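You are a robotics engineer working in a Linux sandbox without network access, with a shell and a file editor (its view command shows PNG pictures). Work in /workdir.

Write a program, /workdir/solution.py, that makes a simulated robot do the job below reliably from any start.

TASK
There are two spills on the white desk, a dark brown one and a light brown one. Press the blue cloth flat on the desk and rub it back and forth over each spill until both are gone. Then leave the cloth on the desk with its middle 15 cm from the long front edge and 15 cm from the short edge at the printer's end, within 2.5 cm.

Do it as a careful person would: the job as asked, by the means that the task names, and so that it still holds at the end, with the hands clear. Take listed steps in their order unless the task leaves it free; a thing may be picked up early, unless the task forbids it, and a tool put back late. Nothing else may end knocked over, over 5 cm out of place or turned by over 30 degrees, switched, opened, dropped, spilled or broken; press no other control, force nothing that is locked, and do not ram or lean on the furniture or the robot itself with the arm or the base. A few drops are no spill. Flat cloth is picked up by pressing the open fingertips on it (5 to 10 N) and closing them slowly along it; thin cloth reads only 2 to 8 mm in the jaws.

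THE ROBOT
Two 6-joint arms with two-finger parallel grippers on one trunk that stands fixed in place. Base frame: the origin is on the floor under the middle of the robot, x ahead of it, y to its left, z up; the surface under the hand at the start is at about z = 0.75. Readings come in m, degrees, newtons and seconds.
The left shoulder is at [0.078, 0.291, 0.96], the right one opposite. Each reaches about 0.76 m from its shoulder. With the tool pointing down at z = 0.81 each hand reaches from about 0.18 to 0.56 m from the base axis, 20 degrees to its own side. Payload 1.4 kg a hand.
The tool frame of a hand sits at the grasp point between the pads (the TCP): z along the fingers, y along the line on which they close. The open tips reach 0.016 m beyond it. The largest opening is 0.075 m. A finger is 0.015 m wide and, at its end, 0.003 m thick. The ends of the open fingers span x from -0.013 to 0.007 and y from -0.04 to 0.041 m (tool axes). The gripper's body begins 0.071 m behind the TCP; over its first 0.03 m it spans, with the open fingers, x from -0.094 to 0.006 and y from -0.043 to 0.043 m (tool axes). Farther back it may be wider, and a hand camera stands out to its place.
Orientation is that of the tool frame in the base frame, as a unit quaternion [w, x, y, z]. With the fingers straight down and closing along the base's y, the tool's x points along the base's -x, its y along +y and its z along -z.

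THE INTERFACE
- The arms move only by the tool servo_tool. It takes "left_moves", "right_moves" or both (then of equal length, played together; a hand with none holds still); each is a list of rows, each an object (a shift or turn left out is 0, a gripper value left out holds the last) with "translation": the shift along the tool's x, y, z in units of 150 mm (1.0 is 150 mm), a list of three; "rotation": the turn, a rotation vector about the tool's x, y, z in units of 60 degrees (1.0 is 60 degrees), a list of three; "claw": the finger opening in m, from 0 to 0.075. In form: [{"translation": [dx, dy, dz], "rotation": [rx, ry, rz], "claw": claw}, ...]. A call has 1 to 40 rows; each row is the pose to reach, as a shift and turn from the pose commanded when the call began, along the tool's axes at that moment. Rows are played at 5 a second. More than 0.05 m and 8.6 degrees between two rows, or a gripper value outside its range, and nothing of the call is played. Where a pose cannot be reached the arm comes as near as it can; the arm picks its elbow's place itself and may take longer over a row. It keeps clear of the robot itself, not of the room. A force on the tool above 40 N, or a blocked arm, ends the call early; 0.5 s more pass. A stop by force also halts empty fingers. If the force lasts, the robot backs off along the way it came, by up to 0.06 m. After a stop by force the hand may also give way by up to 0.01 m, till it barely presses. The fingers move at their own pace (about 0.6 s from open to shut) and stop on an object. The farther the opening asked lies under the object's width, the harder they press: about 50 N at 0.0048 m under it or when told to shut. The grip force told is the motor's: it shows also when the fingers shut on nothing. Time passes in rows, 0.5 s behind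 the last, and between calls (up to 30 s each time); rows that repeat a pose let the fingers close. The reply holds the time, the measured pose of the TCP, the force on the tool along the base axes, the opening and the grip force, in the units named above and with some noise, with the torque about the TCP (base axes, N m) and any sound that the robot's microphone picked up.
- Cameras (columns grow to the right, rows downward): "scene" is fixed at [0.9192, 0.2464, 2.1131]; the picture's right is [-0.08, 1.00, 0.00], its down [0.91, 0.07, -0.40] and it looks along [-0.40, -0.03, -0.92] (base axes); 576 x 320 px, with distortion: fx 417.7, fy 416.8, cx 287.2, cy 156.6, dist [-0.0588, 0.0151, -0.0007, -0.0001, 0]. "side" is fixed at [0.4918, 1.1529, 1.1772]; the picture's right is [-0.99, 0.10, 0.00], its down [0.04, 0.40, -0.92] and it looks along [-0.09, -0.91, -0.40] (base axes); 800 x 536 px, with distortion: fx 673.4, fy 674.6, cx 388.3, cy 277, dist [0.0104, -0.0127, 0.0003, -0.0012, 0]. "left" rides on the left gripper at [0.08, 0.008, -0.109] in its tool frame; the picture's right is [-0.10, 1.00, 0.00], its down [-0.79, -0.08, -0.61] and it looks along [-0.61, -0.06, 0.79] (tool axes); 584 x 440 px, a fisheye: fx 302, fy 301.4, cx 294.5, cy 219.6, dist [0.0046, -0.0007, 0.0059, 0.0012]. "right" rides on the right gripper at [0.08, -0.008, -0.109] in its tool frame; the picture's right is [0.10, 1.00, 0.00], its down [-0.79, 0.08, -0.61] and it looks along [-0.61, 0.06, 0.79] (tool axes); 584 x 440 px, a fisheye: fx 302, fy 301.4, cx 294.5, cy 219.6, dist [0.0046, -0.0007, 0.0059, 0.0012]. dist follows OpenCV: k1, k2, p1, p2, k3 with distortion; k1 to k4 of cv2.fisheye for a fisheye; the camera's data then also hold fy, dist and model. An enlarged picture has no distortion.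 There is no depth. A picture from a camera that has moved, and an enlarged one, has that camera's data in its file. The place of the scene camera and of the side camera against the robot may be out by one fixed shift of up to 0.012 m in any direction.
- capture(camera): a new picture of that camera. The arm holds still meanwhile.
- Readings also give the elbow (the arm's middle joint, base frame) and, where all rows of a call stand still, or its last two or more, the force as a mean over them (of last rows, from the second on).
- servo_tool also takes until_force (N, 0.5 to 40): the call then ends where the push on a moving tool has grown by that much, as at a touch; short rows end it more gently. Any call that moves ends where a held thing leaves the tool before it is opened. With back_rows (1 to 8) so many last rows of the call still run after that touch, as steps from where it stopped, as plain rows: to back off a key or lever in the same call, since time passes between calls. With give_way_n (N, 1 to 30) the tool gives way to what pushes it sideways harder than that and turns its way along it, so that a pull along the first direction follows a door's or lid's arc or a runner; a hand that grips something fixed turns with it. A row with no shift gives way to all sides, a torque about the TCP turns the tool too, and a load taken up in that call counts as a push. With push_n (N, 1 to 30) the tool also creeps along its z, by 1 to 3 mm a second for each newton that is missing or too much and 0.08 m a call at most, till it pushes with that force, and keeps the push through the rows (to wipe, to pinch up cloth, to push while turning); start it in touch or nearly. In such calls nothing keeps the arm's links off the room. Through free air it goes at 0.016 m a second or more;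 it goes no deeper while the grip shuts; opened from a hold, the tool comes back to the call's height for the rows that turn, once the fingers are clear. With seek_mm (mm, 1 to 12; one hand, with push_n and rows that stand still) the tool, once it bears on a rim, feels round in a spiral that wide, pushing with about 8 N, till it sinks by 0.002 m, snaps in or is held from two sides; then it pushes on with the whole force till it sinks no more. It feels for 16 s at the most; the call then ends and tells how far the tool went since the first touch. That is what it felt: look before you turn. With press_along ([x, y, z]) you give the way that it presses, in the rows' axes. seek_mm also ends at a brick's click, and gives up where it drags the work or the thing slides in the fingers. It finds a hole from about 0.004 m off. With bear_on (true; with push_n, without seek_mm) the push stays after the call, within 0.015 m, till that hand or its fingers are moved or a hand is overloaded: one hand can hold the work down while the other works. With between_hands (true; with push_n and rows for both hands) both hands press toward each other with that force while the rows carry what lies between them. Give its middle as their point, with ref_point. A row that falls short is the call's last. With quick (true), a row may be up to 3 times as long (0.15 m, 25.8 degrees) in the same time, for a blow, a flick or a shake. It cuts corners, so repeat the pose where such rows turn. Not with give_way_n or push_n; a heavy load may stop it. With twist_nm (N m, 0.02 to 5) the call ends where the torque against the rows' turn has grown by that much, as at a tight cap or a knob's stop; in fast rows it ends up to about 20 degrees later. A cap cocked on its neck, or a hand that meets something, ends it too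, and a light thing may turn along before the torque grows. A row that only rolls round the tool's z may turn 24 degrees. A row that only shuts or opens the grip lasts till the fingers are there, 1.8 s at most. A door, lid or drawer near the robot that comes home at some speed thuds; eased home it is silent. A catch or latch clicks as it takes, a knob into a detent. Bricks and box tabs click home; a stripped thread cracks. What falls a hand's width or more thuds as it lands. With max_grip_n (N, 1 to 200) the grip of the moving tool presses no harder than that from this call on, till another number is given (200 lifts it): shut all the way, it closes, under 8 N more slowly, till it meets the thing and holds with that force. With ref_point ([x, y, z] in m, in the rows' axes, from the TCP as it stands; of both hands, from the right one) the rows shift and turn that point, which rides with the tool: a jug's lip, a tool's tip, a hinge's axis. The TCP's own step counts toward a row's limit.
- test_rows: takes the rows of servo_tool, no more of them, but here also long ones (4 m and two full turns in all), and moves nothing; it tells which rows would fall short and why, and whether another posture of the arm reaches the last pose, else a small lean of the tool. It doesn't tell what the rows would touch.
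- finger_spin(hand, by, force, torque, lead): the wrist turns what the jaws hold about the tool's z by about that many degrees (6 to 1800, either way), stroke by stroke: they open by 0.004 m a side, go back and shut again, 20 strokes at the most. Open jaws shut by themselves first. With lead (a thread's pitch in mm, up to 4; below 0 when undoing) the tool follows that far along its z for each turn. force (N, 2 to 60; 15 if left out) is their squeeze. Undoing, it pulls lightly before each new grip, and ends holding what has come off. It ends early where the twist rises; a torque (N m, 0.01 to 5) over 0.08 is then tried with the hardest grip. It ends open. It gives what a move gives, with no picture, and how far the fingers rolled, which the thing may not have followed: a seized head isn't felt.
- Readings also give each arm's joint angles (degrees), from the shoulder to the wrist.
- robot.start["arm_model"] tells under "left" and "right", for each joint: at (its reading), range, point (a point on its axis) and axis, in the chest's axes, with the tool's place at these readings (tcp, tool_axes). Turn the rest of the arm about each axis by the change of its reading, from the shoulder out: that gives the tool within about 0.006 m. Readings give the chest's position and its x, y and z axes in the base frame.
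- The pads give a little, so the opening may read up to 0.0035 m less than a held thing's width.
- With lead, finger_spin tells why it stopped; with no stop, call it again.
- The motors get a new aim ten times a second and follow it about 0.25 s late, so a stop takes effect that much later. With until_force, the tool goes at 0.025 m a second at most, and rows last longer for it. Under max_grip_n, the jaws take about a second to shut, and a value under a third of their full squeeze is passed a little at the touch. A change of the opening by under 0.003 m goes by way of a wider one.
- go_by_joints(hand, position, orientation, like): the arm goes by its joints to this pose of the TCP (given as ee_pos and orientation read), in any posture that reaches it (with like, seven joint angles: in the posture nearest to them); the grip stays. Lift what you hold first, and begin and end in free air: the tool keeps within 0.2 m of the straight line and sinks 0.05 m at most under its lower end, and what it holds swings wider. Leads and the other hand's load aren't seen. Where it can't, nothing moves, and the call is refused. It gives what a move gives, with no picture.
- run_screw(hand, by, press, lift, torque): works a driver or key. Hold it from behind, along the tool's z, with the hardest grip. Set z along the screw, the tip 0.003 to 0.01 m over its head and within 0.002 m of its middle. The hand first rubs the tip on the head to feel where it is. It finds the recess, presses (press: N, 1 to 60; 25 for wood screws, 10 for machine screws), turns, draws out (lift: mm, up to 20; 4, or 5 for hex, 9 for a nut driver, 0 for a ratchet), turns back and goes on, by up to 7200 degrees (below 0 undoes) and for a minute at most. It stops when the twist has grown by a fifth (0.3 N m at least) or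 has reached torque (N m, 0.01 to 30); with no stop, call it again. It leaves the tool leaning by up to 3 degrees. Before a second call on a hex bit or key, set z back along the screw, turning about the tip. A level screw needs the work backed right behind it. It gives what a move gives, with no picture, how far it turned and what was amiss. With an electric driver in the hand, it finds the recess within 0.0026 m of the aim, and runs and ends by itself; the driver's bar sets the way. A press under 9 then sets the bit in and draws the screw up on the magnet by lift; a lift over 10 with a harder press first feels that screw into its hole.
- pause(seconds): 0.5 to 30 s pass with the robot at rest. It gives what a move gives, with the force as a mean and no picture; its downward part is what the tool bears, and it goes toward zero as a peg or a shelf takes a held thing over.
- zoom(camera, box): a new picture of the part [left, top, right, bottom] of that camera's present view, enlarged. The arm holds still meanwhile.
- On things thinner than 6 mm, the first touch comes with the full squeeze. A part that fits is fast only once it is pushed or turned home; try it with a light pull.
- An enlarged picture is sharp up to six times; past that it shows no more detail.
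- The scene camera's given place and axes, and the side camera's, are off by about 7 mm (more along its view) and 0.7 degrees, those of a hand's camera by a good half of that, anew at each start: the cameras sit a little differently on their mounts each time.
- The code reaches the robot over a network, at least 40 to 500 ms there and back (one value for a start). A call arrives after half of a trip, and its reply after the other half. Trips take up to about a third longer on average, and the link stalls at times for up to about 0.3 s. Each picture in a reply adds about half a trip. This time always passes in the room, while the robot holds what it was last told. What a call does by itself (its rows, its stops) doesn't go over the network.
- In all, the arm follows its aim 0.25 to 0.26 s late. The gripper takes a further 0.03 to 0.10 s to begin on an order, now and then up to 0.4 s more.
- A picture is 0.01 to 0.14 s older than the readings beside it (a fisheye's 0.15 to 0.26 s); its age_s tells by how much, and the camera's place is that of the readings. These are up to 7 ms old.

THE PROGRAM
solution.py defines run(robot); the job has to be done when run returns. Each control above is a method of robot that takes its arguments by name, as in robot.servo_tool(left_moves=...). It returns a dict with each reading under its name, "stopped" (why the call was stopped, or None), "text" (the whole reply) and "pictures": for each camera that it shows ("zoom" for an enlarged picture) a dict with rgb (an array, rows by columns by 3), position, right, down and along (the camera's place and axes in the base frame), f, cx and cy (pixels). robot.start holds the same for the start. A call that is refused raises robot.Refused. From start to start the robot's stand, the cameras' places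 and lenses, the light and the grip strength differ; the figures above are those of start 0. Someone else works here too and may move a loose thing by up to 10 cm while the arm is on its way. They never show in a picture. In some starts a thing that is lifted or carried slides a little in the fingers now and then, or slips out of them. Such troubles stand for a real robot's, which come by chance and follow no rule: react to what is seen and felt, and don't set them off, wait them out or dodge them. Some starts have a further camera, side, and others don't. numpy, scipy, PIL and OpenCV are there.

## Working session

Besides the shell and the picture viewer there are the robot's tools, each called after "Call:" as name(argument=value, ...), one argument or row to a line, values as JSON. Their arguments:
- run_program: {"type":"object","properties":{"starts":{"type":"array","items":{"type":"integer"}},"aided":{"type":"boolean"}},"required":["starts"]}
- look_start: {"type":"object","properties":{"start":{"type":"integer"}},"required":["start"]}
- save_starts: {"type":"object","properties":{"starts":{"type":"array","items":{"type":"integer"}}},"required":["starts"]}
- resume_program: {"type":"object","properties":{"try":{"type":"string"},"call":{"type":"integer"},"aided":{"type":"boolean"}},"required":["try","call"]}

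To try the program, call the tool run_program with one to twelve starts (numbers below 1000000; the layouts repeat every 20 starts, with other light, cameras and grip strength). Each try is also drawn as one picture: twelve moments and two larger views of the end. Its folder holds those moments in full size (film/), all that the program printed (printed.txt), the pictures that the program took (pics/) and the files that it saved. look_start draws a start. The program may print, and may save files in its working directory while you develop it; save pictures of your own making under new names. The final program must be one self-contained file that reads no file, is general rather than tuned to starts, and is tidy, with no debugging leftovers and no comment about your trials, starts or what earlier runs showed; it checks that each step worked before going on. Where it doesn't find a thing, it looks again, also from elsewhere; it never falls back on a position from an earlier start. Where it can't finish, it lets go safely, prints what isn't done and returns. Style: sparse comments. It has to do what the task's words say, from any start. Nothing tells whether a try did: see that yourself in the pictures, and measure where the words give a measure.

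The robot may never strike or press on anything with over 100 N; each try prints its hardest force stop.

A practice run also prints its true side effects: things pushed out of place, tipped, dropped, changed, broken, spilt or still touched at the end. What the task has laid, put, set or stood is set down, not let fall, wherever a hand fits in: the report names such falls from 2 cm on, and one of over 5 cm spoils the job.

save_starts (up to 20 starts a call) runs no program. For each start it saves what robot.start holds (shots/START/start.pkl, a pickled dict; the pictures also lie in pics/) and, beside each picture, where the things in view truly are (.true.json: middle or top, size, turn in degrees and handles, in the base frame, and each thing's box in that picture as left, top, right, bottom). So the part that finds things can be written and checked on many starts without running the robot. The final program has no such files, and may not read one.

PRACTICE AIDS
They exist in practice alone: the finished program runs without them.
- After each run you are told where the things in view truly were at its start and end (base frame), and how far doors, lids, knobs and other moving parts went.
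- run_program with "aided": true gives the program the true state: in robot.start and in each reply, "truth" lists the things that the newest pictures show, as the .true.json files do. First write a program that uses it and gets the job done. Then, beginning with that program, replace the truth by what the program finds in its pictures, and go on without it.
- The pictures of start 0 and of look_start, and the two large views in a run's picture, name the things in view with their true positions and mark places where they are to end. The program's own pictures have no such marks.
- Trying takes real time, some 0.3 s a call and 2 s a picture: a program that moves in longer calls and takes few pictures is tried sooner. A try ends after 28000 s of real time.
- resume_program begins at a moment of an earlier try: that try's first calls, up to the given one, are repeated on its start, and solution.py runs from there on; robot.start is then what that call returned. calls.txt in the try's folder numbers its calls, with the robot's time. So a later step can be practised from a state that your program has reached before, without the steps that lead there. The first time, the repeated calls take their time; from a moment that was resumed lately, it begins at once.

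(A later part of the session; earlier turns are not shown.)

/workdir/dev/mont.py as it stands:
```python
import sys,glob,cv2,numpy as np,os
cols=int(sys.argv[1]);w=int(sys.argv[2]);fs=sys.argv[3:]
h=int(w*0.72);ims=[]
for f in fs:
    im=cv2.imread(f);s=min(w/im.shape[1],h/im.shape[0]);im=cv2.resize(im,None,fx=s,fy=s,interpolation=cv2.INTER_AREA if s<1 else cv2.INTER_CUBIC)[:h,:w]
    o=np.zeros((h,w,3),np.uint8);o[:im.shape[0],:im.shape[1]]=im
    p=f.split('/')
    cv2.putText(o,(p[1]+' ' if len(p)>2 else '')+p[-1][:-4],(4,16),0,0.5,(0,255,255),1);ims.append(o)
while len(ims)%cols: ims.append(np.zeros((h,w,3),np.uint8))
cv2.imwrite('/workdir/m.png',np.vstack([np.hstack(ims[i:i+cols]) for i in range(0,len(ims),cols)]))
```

```bash
cd /workdir; R=$(ls -d runs/* | tail -1); cat $R/log.txt; python3 dev/mont.py 6 290 $(ls $R/pics/*.png | grep -v '/000_')
```

```text
hover l t3 want 270,450 at 267,448,950 F-1.8 | 688,-122 o1.0 y5
hover r t6 want 270,-450 at 268,-448,949 F-1.8 | 688,-122 o1.0 y5
brown_patches ['457,10 a30', '456,192 a36', '662,184 a29']
hover l t8 want 398,208 at 397,208,919 F1.2 | 688,-122 o1.0 y5
brown_patches ['459,202 a32', '465,29 a26']
hover l t10 want 399,52 at 399,53,922 F-1.1 | 688,-122 o1.0 y5
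brown_patches ['460,201 a30', '463,27 a27', '879,-272 a40']
hover l t14 want 270,450 at 269,448,949 F-2.0 | 688,-122 o1.0 y5
goal 463,-184
cloth 676,-134 a259
cloth 676,-134 a259
cloth 676,-134 a259
hover r t18 want 618,-134 at 620,-136,826 F-0.9 | 688,-122 o1.0 y5
shift_of 18,20
press r t21 want 636,-114 at 638,-116,756 F6.2 | 690,-122 o1.0 y5
shift_of 12,18
slide r t27 want 417,-114 at 415,-112,752 F7.2 | 468,-118 o1.0 y5
hover r t32 want 270,-450 at 268,-450,949 F-2.8 | 468,-118 o1.0 y5
cloth 453,-130 a260
hover l t36 want 453,-117 at 453,-118,825 F0.3 | 468,-118 o1.0 y5
shift_of 12,12
press l t39 want 465,-105 at 460,-103,757 F7.7 | 468,-118 o1.0 y5
shift_of 16,8
press l t44 want 474,-111 at 473,-110,758 F7.4 | 469,-119 o1.0 y4
shift_of 0,6
press l t49 want 449,-111 at 447,-106,757 F6.9 | 469,-117 o1.0 y4
shift_of 18,8
hover l t55 want 270,450 at 267,448,948 F-3.1 | 467,-115 o1.0 y5
goal 463,-184
cloth 453,-128 a260
cloth 453,-128 a260
cloth 453,-128 a261
hover l t60 want 453,-115 at 452,-115,824 F0.3 | 467,-115 o1.0 y5
shift_of 12,12
press l t63 want 465,-103 at 461,-101,757 F7.3 | 467,-115 o1.0 y5
shift_of 16,8
press l t68 want 473,-109 at 470,-105,757 F6.5 | 467,-113 o1.0 y5
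shift_of -2,8
press l t72 want 453,-110 at 452,-106,758 F6.4 | 467,-113 o1.0 y5
shift_of 14,10
slide l t80 want 456,70 at 463,71,756 F5.1 | 438,59 o1.0 y-46
slide l t84 want 456,-14 at 451,-26,756 F4.3 | 426,-31 o1.0 y-41
slide l t88 want 446,70 at 455,70,756 F5.5 | 425,60 o1.0 y-46
slide l t92 want 446,-14 at 442,-23,756 F6.0 | 415,-25 o1.0 y-44
slide l t96 want 456,70 at 463,71,755 F6.0 | 427,67 o0.99 y-56
slide l t100 want 456,-14 at 452,-25,756 F5.1 | 419,-20 o1.0 y-55
slide l t104 want 466,70 at 473,73,755 F6.5 | 436,70 o0.98 y-57
slide l t107 want 466,-14 at 462,-26,756 F4.3 | 430,-18 o1.0 y-61
hover l t113 want 270,450 at 270,450,950 F-0.3 | 430,-18 o1.0 y-60
cloth None
cloth None
hover r t116 want 362,-216 at 362,-216,970 F-3.0 | 430,-18 o1.0 y-60
cloth None
hover r t117 want 371,-84 at 368,-85,970 F-2.7 | 430,-18 o1.0 y-60
cloth 433,-9 a249
hover r t120 want 270,-450 at 264,-448,951 F-3.0 | 430,-18 o1.0 y-60
cloth None
cloth None
hover r t123 want 362,-216 at 359,-217,970 F-2.2 | 430,-18 o1.0 y-60
cloth None
hover r t125 want 371,-84 at 371,-85,972 F-2.8 | 430,-18 o1.0 y-60
cloth 433,-9 a248
hover r t128 want 270,-450 at 267,-450,948 F-2.8 | 430,-18 o1.0 y-60
cloth None
cloth None
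hover r t131 want 362,-216 at 361,-216,970 F1.2 | 430,-18 o1.0 y-60
cloth None
hover r t132 want 371,-84 at 371,-83,972 F-3.7 | 430,-18 o1.0 y-60
cloth 433,-9 a248
hover r t136 want 270,-450 at 266,-448,949 F-0.4 | 430,-18 o1.0 y-60
hover l t139 want 447,14 at 446,16,822 F-0.7 | 430,-18 o1.0 y-60
shift_of -8,-12
press l t142 want 425,-8 at 422,-3,756 F7.8 | 429,-18 o1.0 y-60
shift_of -10,-16
press l t147 want 426,-18 at 425,-13,757 F7.0 | 429,-18 o1.0 y-60
shift_of -10,-16
slide l t157 want 449,226 at 457,230,755 F6.9 | 430,224 o0.95 y-104
slide l t161 want 449,140 at 446,132,755 F5.5 | 422,142 o0.97 y-99
slide l t165 want 439,226 at 447,229,755 F5.8 | 423,223 o0.94 y-99
slide l t169 want 439,140 at 437,133,755 F5.3 | 416,145 o0.96 y-92
slide l t173 want 449,226 at 456,230,755 F7.1 | 428,229 o0.93 y-99
slide l t177 want 449,140 at 446,132,755 F5.3 | 423,149 o0.96 y-97
slide l t182 want 459,226 at 466,227,755 F4.5 | 437,228 o0.91 y-99
slide l t185 want 459,140 at 457,132,755 F5.0 | 434,151 o0.95 y-99
hover l t190 want 270,450 at 268,452,946 F-1.6 | 434,152 o0.95 y-99
cloth 417,143 a225
hover r t194 want 437,103 at 439,103,827 F-1.1 | 434,152 o0.95 y-99
shift_of 14,22
press r t198 want 439,107 at 439,105,756 F5.4 | 434,152 o0.95 y-99
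shift_of 10,14
slide r t207 want 485,-220 at 487,-221,752 F6.3 | 468,-164 o0.94 y-90
hover r t212 want 270,-450 at 268,-448,945 F-1.5 | 468,-164 o0.94 y-90
cloth 451,-177 a218
hover l t214 want 398,208 at 394,209,921 F-2.3 | 468,-164 o0.94 y-90
hover l t216 want 399,52 at 401,53,922 F-1.5 | 468,-164 o0.94 y-90
inspect ['473,198 a1.6']
hover l t220 want 270,450 at 269,451,948 F-0.7 | 468,-164 o0.94 y-90
cloth 451,-177 a217
cloth 452,-177 a217
cloth 452,-177 a217
hover l t225 want 446,-143 at 448,-139,827 F-0.3 | 468,-164 o0.94 y-90
shift_of 10,16
press l t228 want 466,-111 at 463,-110,752 F7.3 | 468,-164 o0.93 y-90
shift_of 12,16
slide l t236 want 487,144 at 494,144,750 F6.7 | 479,77 o0.92 y-110
hover l t240 want 270,450 at 267,450,947 F-2.2 | 479,77 o0.92 y-110
cloth 463,68 a217
hover l t244 want 475,97 at 474,100,822 F-0.2 | 479,77 o0.92 y-110
shift_of 10,8
press l t247 want 473,89 at 470,95,756 F6.9 | 479,77 o0.92 y-110
shift_of 10,4
press l t251 want 476,79 at 473,84,756 F6.3 | 479,77 o0.93 y-110
shift_of 10,6
slide l t259 want 486,249 at 494,256,754 F5.5 | 480,242 o0.93 y-145
slide l t262 want 486,169 at 486,162,754 F5.8 | 472,168 o0.9 y-137
slide l t266 want 476,249 at 485,254,754 F6.1 | 471,243 o0.94 y-137
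slide l t270 want 476,169 at 475,162,754 F6.4 | 462,169 o0.9 y-127
slide l t274 want 486,249 at 490,258,754 F6.8 | 472,248 o0.93 y-135
slide l t278 want 486,169 at 485,163,755 F5.7 | 468,174 o0.91 y-137
slide l t282 want 496,249 at 500,258,754 F6.4 | 479,250 o0.93 y-140
slide l t286 want 496,169 at 495,161,755 F7.0 | 477,174 o0.91 y-144
hover l t290 want 270,450 at 271,449,945 F-2.2 | 477,174 o0.91 y-144
cloth 463,166 a212
hover r t295 want 473,120 at 474,119,826 F-0.5 | 477,174 o0.91 y-144
shift_of 14,22
press r t298 want 477,128 at 478,126,758 F6.6 | 477,174 o0.91 y-144
shift_of 6,14
press r t303 want 468,122 at 468,120,757 F5.6 | 477,174 o0.91 y-144
shift_of 6,14
slide r t313 want 468,-228 at 471,-228,751 F7.4 | 462,-157 o0.94 y-133
hover r t317 want 270,-450 at 269,-450,947 F-2.6 | 462,-157 o0.93 y-133
cloth 447,-169 a219
hover l t320 want 398,208 at 396,208,921 F-0.5 | 462,-157 o0.93 y-133
hover l t322 want 399,52 at 400,54,923 F-1.9 | 462,-157 o0.93 y-133
inspect []
hover l t325 want 270,450 at 268,451,948 F-2.1 | 462,-157 o0.93 y-133
cloth 447,-169 a219
goal 463,-184
hover r t328 want 490,-189 at 488,-189,822 F0.6 | 462,-157 o0.93 y-133
shift_of 18,16
press r t331 want 502,-187 at 497,-189,751 F5.9 | 462,-157 o0.93 y-133
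shift_of 16,14
slide r t334 want 518,-202 at 514,-205,751 F5.2 | 470,-167 o0.92 y-136
hover r t338 want 270,-450 at 269,-447,945 F-2.0 | 469,-167 o0.92 y-136
cloth 454,-180 a215
goal 463,-184
hover r t341 want 520,-190 at 520,-193,824 F-0.7 | 469,-167 o0.92 y-136
shift_of 18,16
press r t344 want 522,-188 at 519,-190,752 F5.9 | 469,-167 o0.92 y-136
shift_of 14,16
slide r t346 want 531,-193 at 526,-196,751 F4.8 | 471,-168 o0.93 y-137
hover r t350 want 270,-450 at 271,-451,948 F0.1 | 471,-168 o0.93 y-137
cloth 455,-181 a215
goal 463,-184
```

View /workdir/m.png

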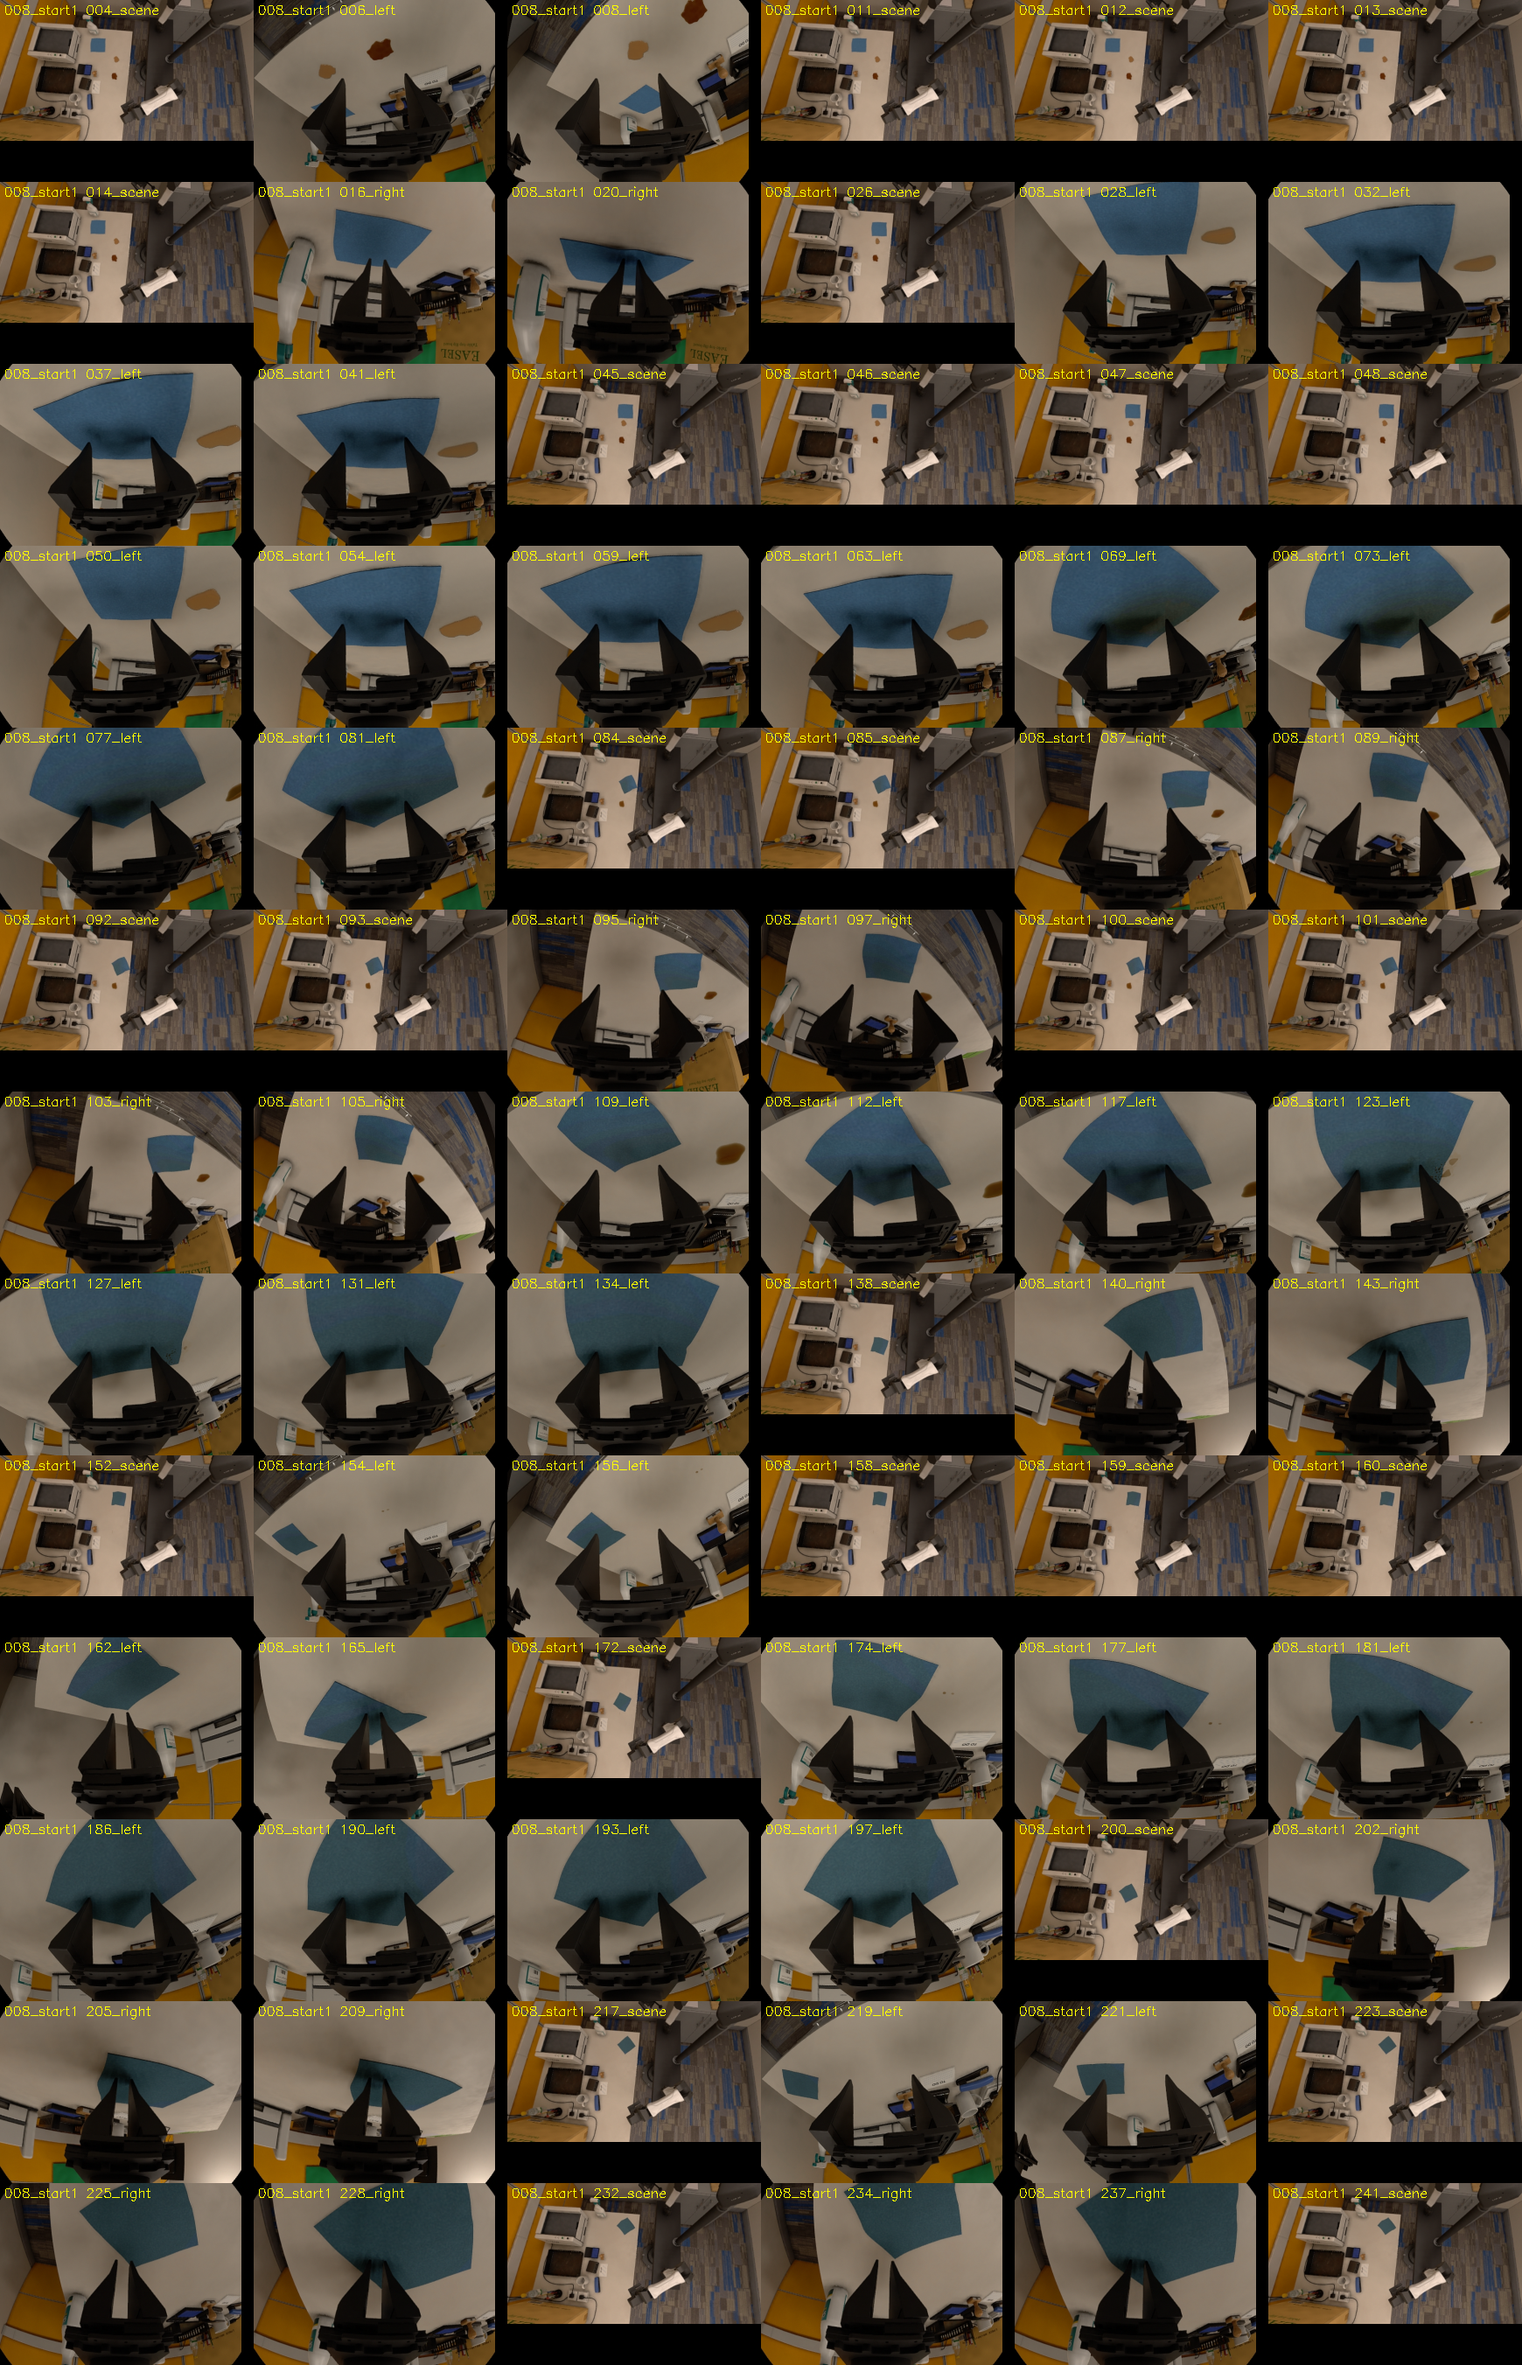

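```bash
cd /workdir && cat dev/a_vision.py
```

```text
"""Wipe two spills off the desk with the cloth and leave the cloth by the desk's corner.

The cloth is never lifted: a fingertip presses it near its leading edge and slides it, so it stays flat.
"""
import cv2
import numpy as np
from scipy import ndimage
from scipy.spatial.transform import Rotation

DESK_Z = 0.75
EDGE_GAP = 0.15
GOAL_TOLERANCE = 0.025

CELL = 0.002
ORIGIN = np.array([0.14, -0.60])
GRID = ORIGIN + CELL * np.moveaxis(np.mgrid[:410, :700], 0, -1)

JOINTS = [0, 1, 3, 4, 5, 6]
STIFFNESS = np.array([80.0, 80.0, 80.0, 20.0, 10.0, 10.0])  # N m / rad
TIP = np.array([0.0, 0.0, 0.016])  # from the TCP, tool axes
WRIST = np.array([-0.043, 0.0, -0.256])  # from the tips, tool axes
WRIST_REACH = 0.48
EASY_REACH, FULL_REACH = 0.56, 0.63  # of the tips, from the arm's base axis
OPEN, NARROW = 0.075, 0.015

PUSH_N = 6.0
FRICTION = 0.45
ROCK_DEG = 9.0


class Trouble(Exception):
    """A step did not work."""


def unit(v):
    return v / (np.linalg.norm(v) + 1e-12)


def depth_in(mask):
    return cv2.distanceTransform(mask.astype(np.uint8), cv2.DIST_L2, 5) * CELL


def grow(mask, by):
    return depth_in(~mask) <= by


def blobs(mask, least, most):
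    """Connected parts of a mask whose area lies in the given range (m^2)."""
    _, labels, stats, _ = cv2.connectedComponentsWithStats(mask.astype(np.uint8))
    areas = stats[:, cv2.CC_STAT_AREA] * CELL ** 2
    return [labels == i for i, area in enumerate(areas) if i and least <= area <= most]


def middle(mask):
    return GRID[mask].mean(0)


def hull(mask):
    out = np.zeros(mask.shape, np.uint8)
    cv2.fillConvexPoly(out, cv2.convexHull(cv2.findNonZero(mask.astype(np.uint8))), 1)
    return out > 0


def shifted(mask, by):
    return ndimage.shift(mask, np.round(by / CELL), order=0)


def project(pic, points):
    """Pixel columns and rows of base-frame points; points behind the camera get -1."""
    x, y, z = ((points - pic["position"]) @ pic[axis] for axis in ("right", "down", "along"))
    k = pic.get("dist")
    if pic.get("model") == "fisheye":
        r = np.hypot(x, y) + 1e-9
        t = np.arctan2(r, z)
        s = t * (1 + k[0] * t ** 2 + k[1] * t ** 4 + k[2] * t ** 6 + k[3] * t ** 8) / r
        u, v = x * s, y * s
    else:
        u, v = x / np.maximum(z, 1e-3), y / np.maximum(z, 1e-3)
        if k is not None:
            r = np.minimum(u * u + v * v, 2.5)
            s = 1 + k[0] * r + k[1] * r ** 2 + k[4] * r ** 3
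            u, v = (u * s + 2 * k[2] * u * v + k[3] * (r + 2 * u * u),
                    v * s + 2 * k[3] * u * v + k[2] * (r + 2 * v * v))
    u, v = u * pic["f"] + pic["cx"], v * pic.get("fy", pic["f"]) + pic["cy"]
    return np.where(z > 0, u, -1).astype(np.float32), np.where(z > 0, v, -1).astype(np.float32)


class View:
    """A picture laid onto the desk's plane, with its colours taken relative to the desk's."""

    def __init__(self, pic, level=DESK_Z, hidden=None):
        u, v = project(pic, np.dstack([GRID, np.full(GRID.shape[:2], level)]))
        rows, columns = pic["rgb"].shape[:2]
        self.seen = (u > 1) & (u < columns - 2) & (v > 1) & (v < rows - 2)
        if hidden is not None:
            self.seen &= cv2.remap(hidden, u, v, cv2.INTER_NEAREST) == 0
        rgb = cv2.remap(cv2.GaussianBlur(pic["rgb"].astype(np.float32), (0, 0), 0.7), u, v, cv2.INTER_LINEAR)
        logs = np.log(rgb + 10)
        weakest = rgb.min(2) * self.seen
        brightest = np.percentile(weakest[self.seen], 95) if self.seen.any() else 0
        red, green, blue = np.moveaxis(logs - np.median(logs[weakest >= 0.8 * brightest], 0), 2, 0)
        self.light = green
        self.brown = red - blue
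        self.blue = self.seen & (green - red > 0.13) & (blue - red > 0.13)
        self.stained = self.seen & (self.brown > np.where(red > -0.35, 0.15, 0.4)) & (red > -1.2)
        self.white = self.seen & ~self.blue & ~self.stained & (green > -0.6)

    def white_around(self, mask):
        ring = grow(mask, 0.02) & ~grow(mask, 0.008) & self.seen
        return self.white[ring].mean() if ring.any() else 0.0

    def cloth(self):
        """Mask of the cloth, if it lies in plain view."""
        broad = grow(depth_in(ndimage.binary_fill_holes(self.blue)) > 0.015, 0.022)
        found = [m for m in blobs(ndimage.binary_fill_holes(self.blue) & broad, 0.008, 0.045)
                 if self.white_around(m) > 0.7 and self.seen[grow(m, 0.004)].all()]
        return max(found, key=np.sum, default=None)

    def brown_patches(self):
        joined = depth_in(grow(self.stained, 0.008)) > 0.008
        return [m for m in map(hull, blobs(joined, 4e-4, 0.015)) if self.white_around(m) > 0.8]

    def residue(self, region):
        """Mask of the drops and faint smears on the bare desk within a region."""
        bare = depth_in(self.white | self.stained) > 0.008
        weight = (bare & self.white).astype(np.float32)
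        usual = (cv2.GaussianBlur(self.brown * weight, (0, 0), 15)
                 / (cv2.GaussianBlur(weight, (0, 0), 15) + 1e-6))
        tinted = bare & (cv2.GaussianBlur(self.brown, (0, 0), 1) - usual > 0.04)
        marks = [m for m in blobs(tinted, 2e-5, 0.03) if region[m].mean() > 0.5 and self.white_around(m) > 0.75]
        return np.any(marks, 0) if marks else np.zeros_like(bare)

    def desk_edge(self, desk, axis):
        """Inward normal and offset of the desk's edge on the low side of a base axis."""
        step = np.roll(self.light, -3, axis) - np.roll(self.light, 3, axis)
        first = desk & (np.cumsum(desk, axis) == 1) & (depth_in(self.seen) > 0.012)
        step = np.where(ndimage.maximum_filter1d(first, 9, axis), step, 0)
        slope = np.gradient(np.exp(self.light), axis=axis) * (step > 0.25)
        points = GRID[(slope == slope.max(axis, keepdims=True)) & (slope > 0)]
        if len(points) < 60:
            return None
        best = points[:0]
        for angle in np.radians(np.arange(-25, 25, 0.5) + 90 * axis):
            offsets = points @ [np.cos(angle), np.sin(angle)]
            close = np.abs(offsets[::4, None] - offsets) < 0.003
            best = max(best, points[close[close.sum(1).argmax()]], key=len)
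        if len(best) < 60:
            return None
        normal = np.linalg.svd(best - best.mean(0), full_matrices=False)[2][1]
        normal *= np.sign(normal[axis])
        return normal, normal @ best.mean(0)

    def goal(self):
        """The place EDGE_GAP from the front edge and from the short edge at the printer's end."""
        tops = blobs(depth_in(self.white) > 0.01, 0.03, np.inf)
        if not tops:
            return None
        desk = grow(max(tops, key=lambda m: np.exp(3 * self.light[m]).sum()), 0.012) & self.white
        edges = [self.desk_edge(desk, axis) for axis in (0, 1)]
        if None in edges or abs(edges[0][0] @ edges[1][0]) > 0.12:
            return None
        return np.linalg.solve([e[0] for e in edges], [e[1] + EDGE_GAP for e in edges])

    def shift_of(self, cloth, around, radius):
        """How far a known outline of the cloth has to move to fit what is seen near a point; None if it doesn't."""
        near = np.linalg.norm(GRID - around, axis=2) < radius
        blue, bare = self.blue & near, (self.white | self.stained) & near
        span = 35
        evidence = np.pad(blue.astype(np.float32) - bare, span)
        fit = cv2.GaussianBlur(cv2.matchTemplate(evidence, cloth.astype(np.float32), cv2.TM_CCORR), (0, 0), 2)
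        shift = (np.array(np.unravel_index(fit.argmax(), fit.shape)) - span) * CELL
        return shift if blue.sum() * CELL ** 2 > 0.002 and fit.max() > 0.65 * blue.sum() else None
```

```bash
cd /workdir && cat dev/b_arm.py
```

```text
class Arm:
    """One arm, steered by the point between its fingertips."""

    def __init__(self, robot, name):
        self.robot, self.name, self.readings = robot, name, robot.start
        model = robot.start["arm_model"][name]
        chest = np.array(robot.start["chest axes"])
        self.home = np.radians(model["at"])[JOINTS]
        self.limits = np.radians(model["range"])[JOINTS].T
        self.pivots = np.array(model["point"])[JOINTS] @ chest + robot.start["chest position"]
        self.axes = [unit(a) for a in np.array(model["axis"])[JOINTS] @ chest]
        self.base = self.pivots[0, :2]
        self.home_pose = self.command = self.pose()
        self.offset = np.zeros(2)  # from places in the overview to this hand's readings
        self.level = DESK_Z
        self.pressing = self.parked = False
        self.place = self.command[0][:2]
        self.set_stance(0)

    def set_stance(self, yaw, claw=OPEN, rock=0.0, spin=0.0):
        self.yaw, self.claw, self.rock, self.spin = yaw, claw, rock, spin

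    def radius(self, place):
        return np.linalg.norm(place - self.base)

    def bearing(self, place):
        return np.degrees(np.arctan2(*(place - self.base)[::-1]))

    def pose(self):
        turn = Rotation.from_quat(np.roll(self.readings[self.name + "_orientation"], -1)).as_matrix()
        return np.array(self.readings[self.name + "_ee_pos"]) + turn @ TIP, turn

    def lower_tip(self, turn):
        return -np.sign(self.rock) * turn[:, 1] * self.claw / 2

    def fingertip(self):
        point, turn = self.pose()
        return point + self.lower_tip(turn)

    def forward(self, angles):
        """Pose and Jacobian at these joint angles."""
        turn, shift, pivots, axes = np.eye(3), np.zeros(3), [], []
        for axis, pivot, angle in zip(self.axes, self.pivots, angles - self.home):
            pivots.append(turn @ pivot + shift)
            axes.append(turn @ axis)
            joint = cv2.Rodrigues(axis * angle)[0]
            shift, turn = shift + turn @ (pivot - joint @ pivot), turn @ joint
        point = turn @ self.home_pose[0] + shift
        return point, turn @ self.home_pose[1], np.hstack([np.cross(axes, point - pivots), axes]).T

    def inverse(self, point, turn):
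        angles = self.home
        for _ in range(50):
            at, at_turn, jacobian = self.forward(angles)
            error = np.r_[point - at, cv2.Rodrigues(turn @ at_turn.T)[0].ravel()]
            if np.linalg.norm(error) < 2e-4:
                return angles
            step = np.linalg.solve(jacobian.T @ jacobian + 1e-5 * np.eye(6), jacobian.T @ error)
            angles = np.clip(angles + step * min(1, 0.4 / np.abs(step).max()), *self.limits)
        raise Trouble(f"the {self.name} hand cannot reach {point.round(2)}")

    def orientation(self, place):
        """The present stance, leaning outward just enough to reach a place on the desk."""
        spun = Rotation.from_euler("z", self.spin, degrees=True).as_matrix() @ np.diag([-1.0, 1.0, -1.0])
        for lean in range(12, 53 if self.spin else 39):
            yaw = self.yaw + np.clip((lean - 26) / 16, 0, 1) * (self.bearing(place) - self.yaw)
            turn = Rotation.from_euler("ZXY", [yaw, self.rock, -lean], degrees=True).as_matrix() @ spun
            wrist = np.r_[place, DESK_Z] + turn @ WRIST
            out = self.radius(wrist[:2]) - self.radius(self.pivots[1, :2])
            if np.hypot(out, wrist[2] - self.pivots[1, 2]) < WRIST_REACH:
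                break
        return turn

    def loaded(self, place, push, way=(0.0, 0.0)):
        """The command under which the soft joints keep the tips at a place while they push and slide."""
        angles = self.inverse(np.r_[place, self.level], self.orientation(place))
        force = push * np.r_[-FRICTION * np.array(way), 1]
        return self.forward(angles - self.forward(angles)[2][:3].T @ force / STIFFNESS)[:2]

    def play(self, poses):
        path = [self.command]
        for point, turn in poses:
            last, last_turn = path[-1]
            swing = cv2.Rodrigues(last_turn.T @ turn)[0]
            count = int(max(np.linalg.norm(point - last) / 0.035, np.linalg.norm(swing) / 0.12)) + 1
            path += [(last + (point - last) * t, last_turn @ cv2.Rodrigues(swing * t)[0])
                     for t in np.arange(1, count + 1) / count]
        for first in range(1, len(path), 40):
            part = path[first:first + 40]
            last, last_turn = self.command
            rows = [{"translation": ((last_turn.T @ (point - turn @ TIP - last) + TIP) / 0.15).tolist(),
                     "rotation": (Rotation.from_matrix(last_turn.T @ turn).as_rotvec(degrees=True) / 60).tolist(),
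                     "claw": self.claw} for point, turn in part]
            self.readings = self.robot.servo_tool(**{self.name + "_moves": rows})
            self.command = part[-1]
            if self.readings["stopped"]:
                self.command, self.pressing = self.pose(), False
                raise Trouble(f"the {self.name} arm was stopped: {self.readings['stopped']}")
        if not self.pressing and np.linalg.norm(self.pose()[0] - self.command[0]) > 0.03:
            self.command = self.pose()
            raise Trouble(f"the {self.name} hand did not get where it was sent")

    def hover(self, place, height):
        pose = np.r_[place, DESK_Z + height], self.orientation(place)
        self.inverse(*pose)
        self.place, self.parked = place, False
        self.play([pose, pose])

    def press(self, place):
        """Set the lower fingertip down at a place and load it till the desk bears it."""
        below = self.lower_tip(self.orientation(self.place))
        self.place = place - below[:2]
        self.level = DESK_Z + 0.006 - below[2]
        turn = self.orientation(self.place)
        poses = [(np.r_[self.place, self.level + h], turn) for h in (0.035, 0.035, 0.02, 0.01, 0.0)]
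        poses += [self.loaded(self.place, PUSH_N * share) for share in (0.25, 0.5, 0.75)]
        self.pressing = True
        self.play(poses)
        while self.level > DESK_Z - 0.03:
            self.level = self.pose()[0][2]
            self.play([self.loaded(self.place, PUSH_N)])
            if self.level - self.pose()[0][2] < 0.004:
                return
        raise Trouble("the fingertips found no desk to press on")

    def slide(self, place, speed):
        way = unit(place - self.place)
        length = np.linalg.norm(place - self.place)
        places = np.linspace(self.place, place, int(length / (0.2 * speed)) + 2)
        for part in np.array_split(places, int(length / 0.11) + 1):
            self.level = self.pose()[0][2]
            self.play([self.loaded(p, PUSH_N, way) for p in part])
            self.place = part[-1]

    def lift(self):
        """Take the load off, then go straight up."""
        point, turn = self.pose()
        poses = [(point + [0, 0, h], turn) for h in (0.0, 0.012)] if self.pressing else []
        self.place, self.pressing = point[:2], False
        if point[2] < DESK_Z + 0.06:
            self.play(poses + [(np.r_[self.place, DESK_Z + 0.075], turn)])

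    def park(self):
        """Swing aside, out of the way of the other arm and of the scene camera."""
        if not self.parked:
            self.lift()
            place = self.base + [0.21, 0.15 * np.sign(self.base[1])]
            self.set_stance(self.bearing(place))
            self.hover(place, 0.2)
            self.parked = True

    def look(self):
        pic = self.robot.capture(camera=self.name)["pictures"][self.name]
        point, turn = self.pose()
        half = self.claw / 2
        parts = [[(x, side * (half + y), z) for x in (-0.013, 0.007)
                  for y, z in ((0, 0), (0.004, 0), (0, -0.087), (0.03, -0.087))] for side in (-1, 1)]
        parts.append([(x, y, z) for x, z in ((-0.094, -0.08), (0.006, -0.087), (0.006, -0.16))
                      for y in (-0.065, 0, 0.065)])
        gripper = np.zeros(pic["rgb"].shape[:2], np.uint8)
        for corners in parts:
            pixels = np.column_stack(project(pic, point + np.array(corners) @ turn.T))
            cv2.fillConvexPoly(gripper, cv2.convexHull(pixels.astype(np.int32)), 1)
        gripper = cv2.dilate(gripper, cv2.getStructuringElement(cv2.MORPH_ELLIPSE, (25, 25)))
        return View(pic, self.fingertip()[2] if self.pressing else DESK_Z, gripper)

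    def look_at(self, place, height=0.17):
        self.set_stance(self.bearing(place))
        self.hover(self.base + unit(place - self.base) * np.clip(self.radius(place) - 0.06, 0.24, 0.42), height)
        return self.look()

    def on_cloth(self, view):
        near = np.linalg.norm(GRID - self.fingertip()[:2], axis=2) < 0.022
        return view.blue[near].sum() > 2 * (view.white | view.stained)[near].sum()

    def press_cloth(self, cloth, spot):
        """Press a fingertip on a spot of the cloth, guided by the hand's own camera."""
        self.hover(spot + self.offset - self.lower_tip(self.orientation(spot))[:2], 0.07)
        shift = self.look().shift_of(cloth, self.fingertip()[:2], 0.14)
        if shift is None or np.linalg.norm(shift) > 0.06:
            raise Trouble("the cloth is not where it was seen")
        for allowed in (0.009, 0.012, 0.018):
            self.press(spot + shift)
            view, tip = self.look(), self.fingertip()[:2]
            seen = view.shift_of(cloth, tip, 0.105)
            if seen is None:
                break
            miss = spot + seen - tip
            if np.linalg.norm(miss) < allowed and self.on_cloth(view):
                self.offset = seen
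                return
            shift = shift + miss
            self.lift()
        raise Trouble("the fingertip did not land well on the cloth")
```

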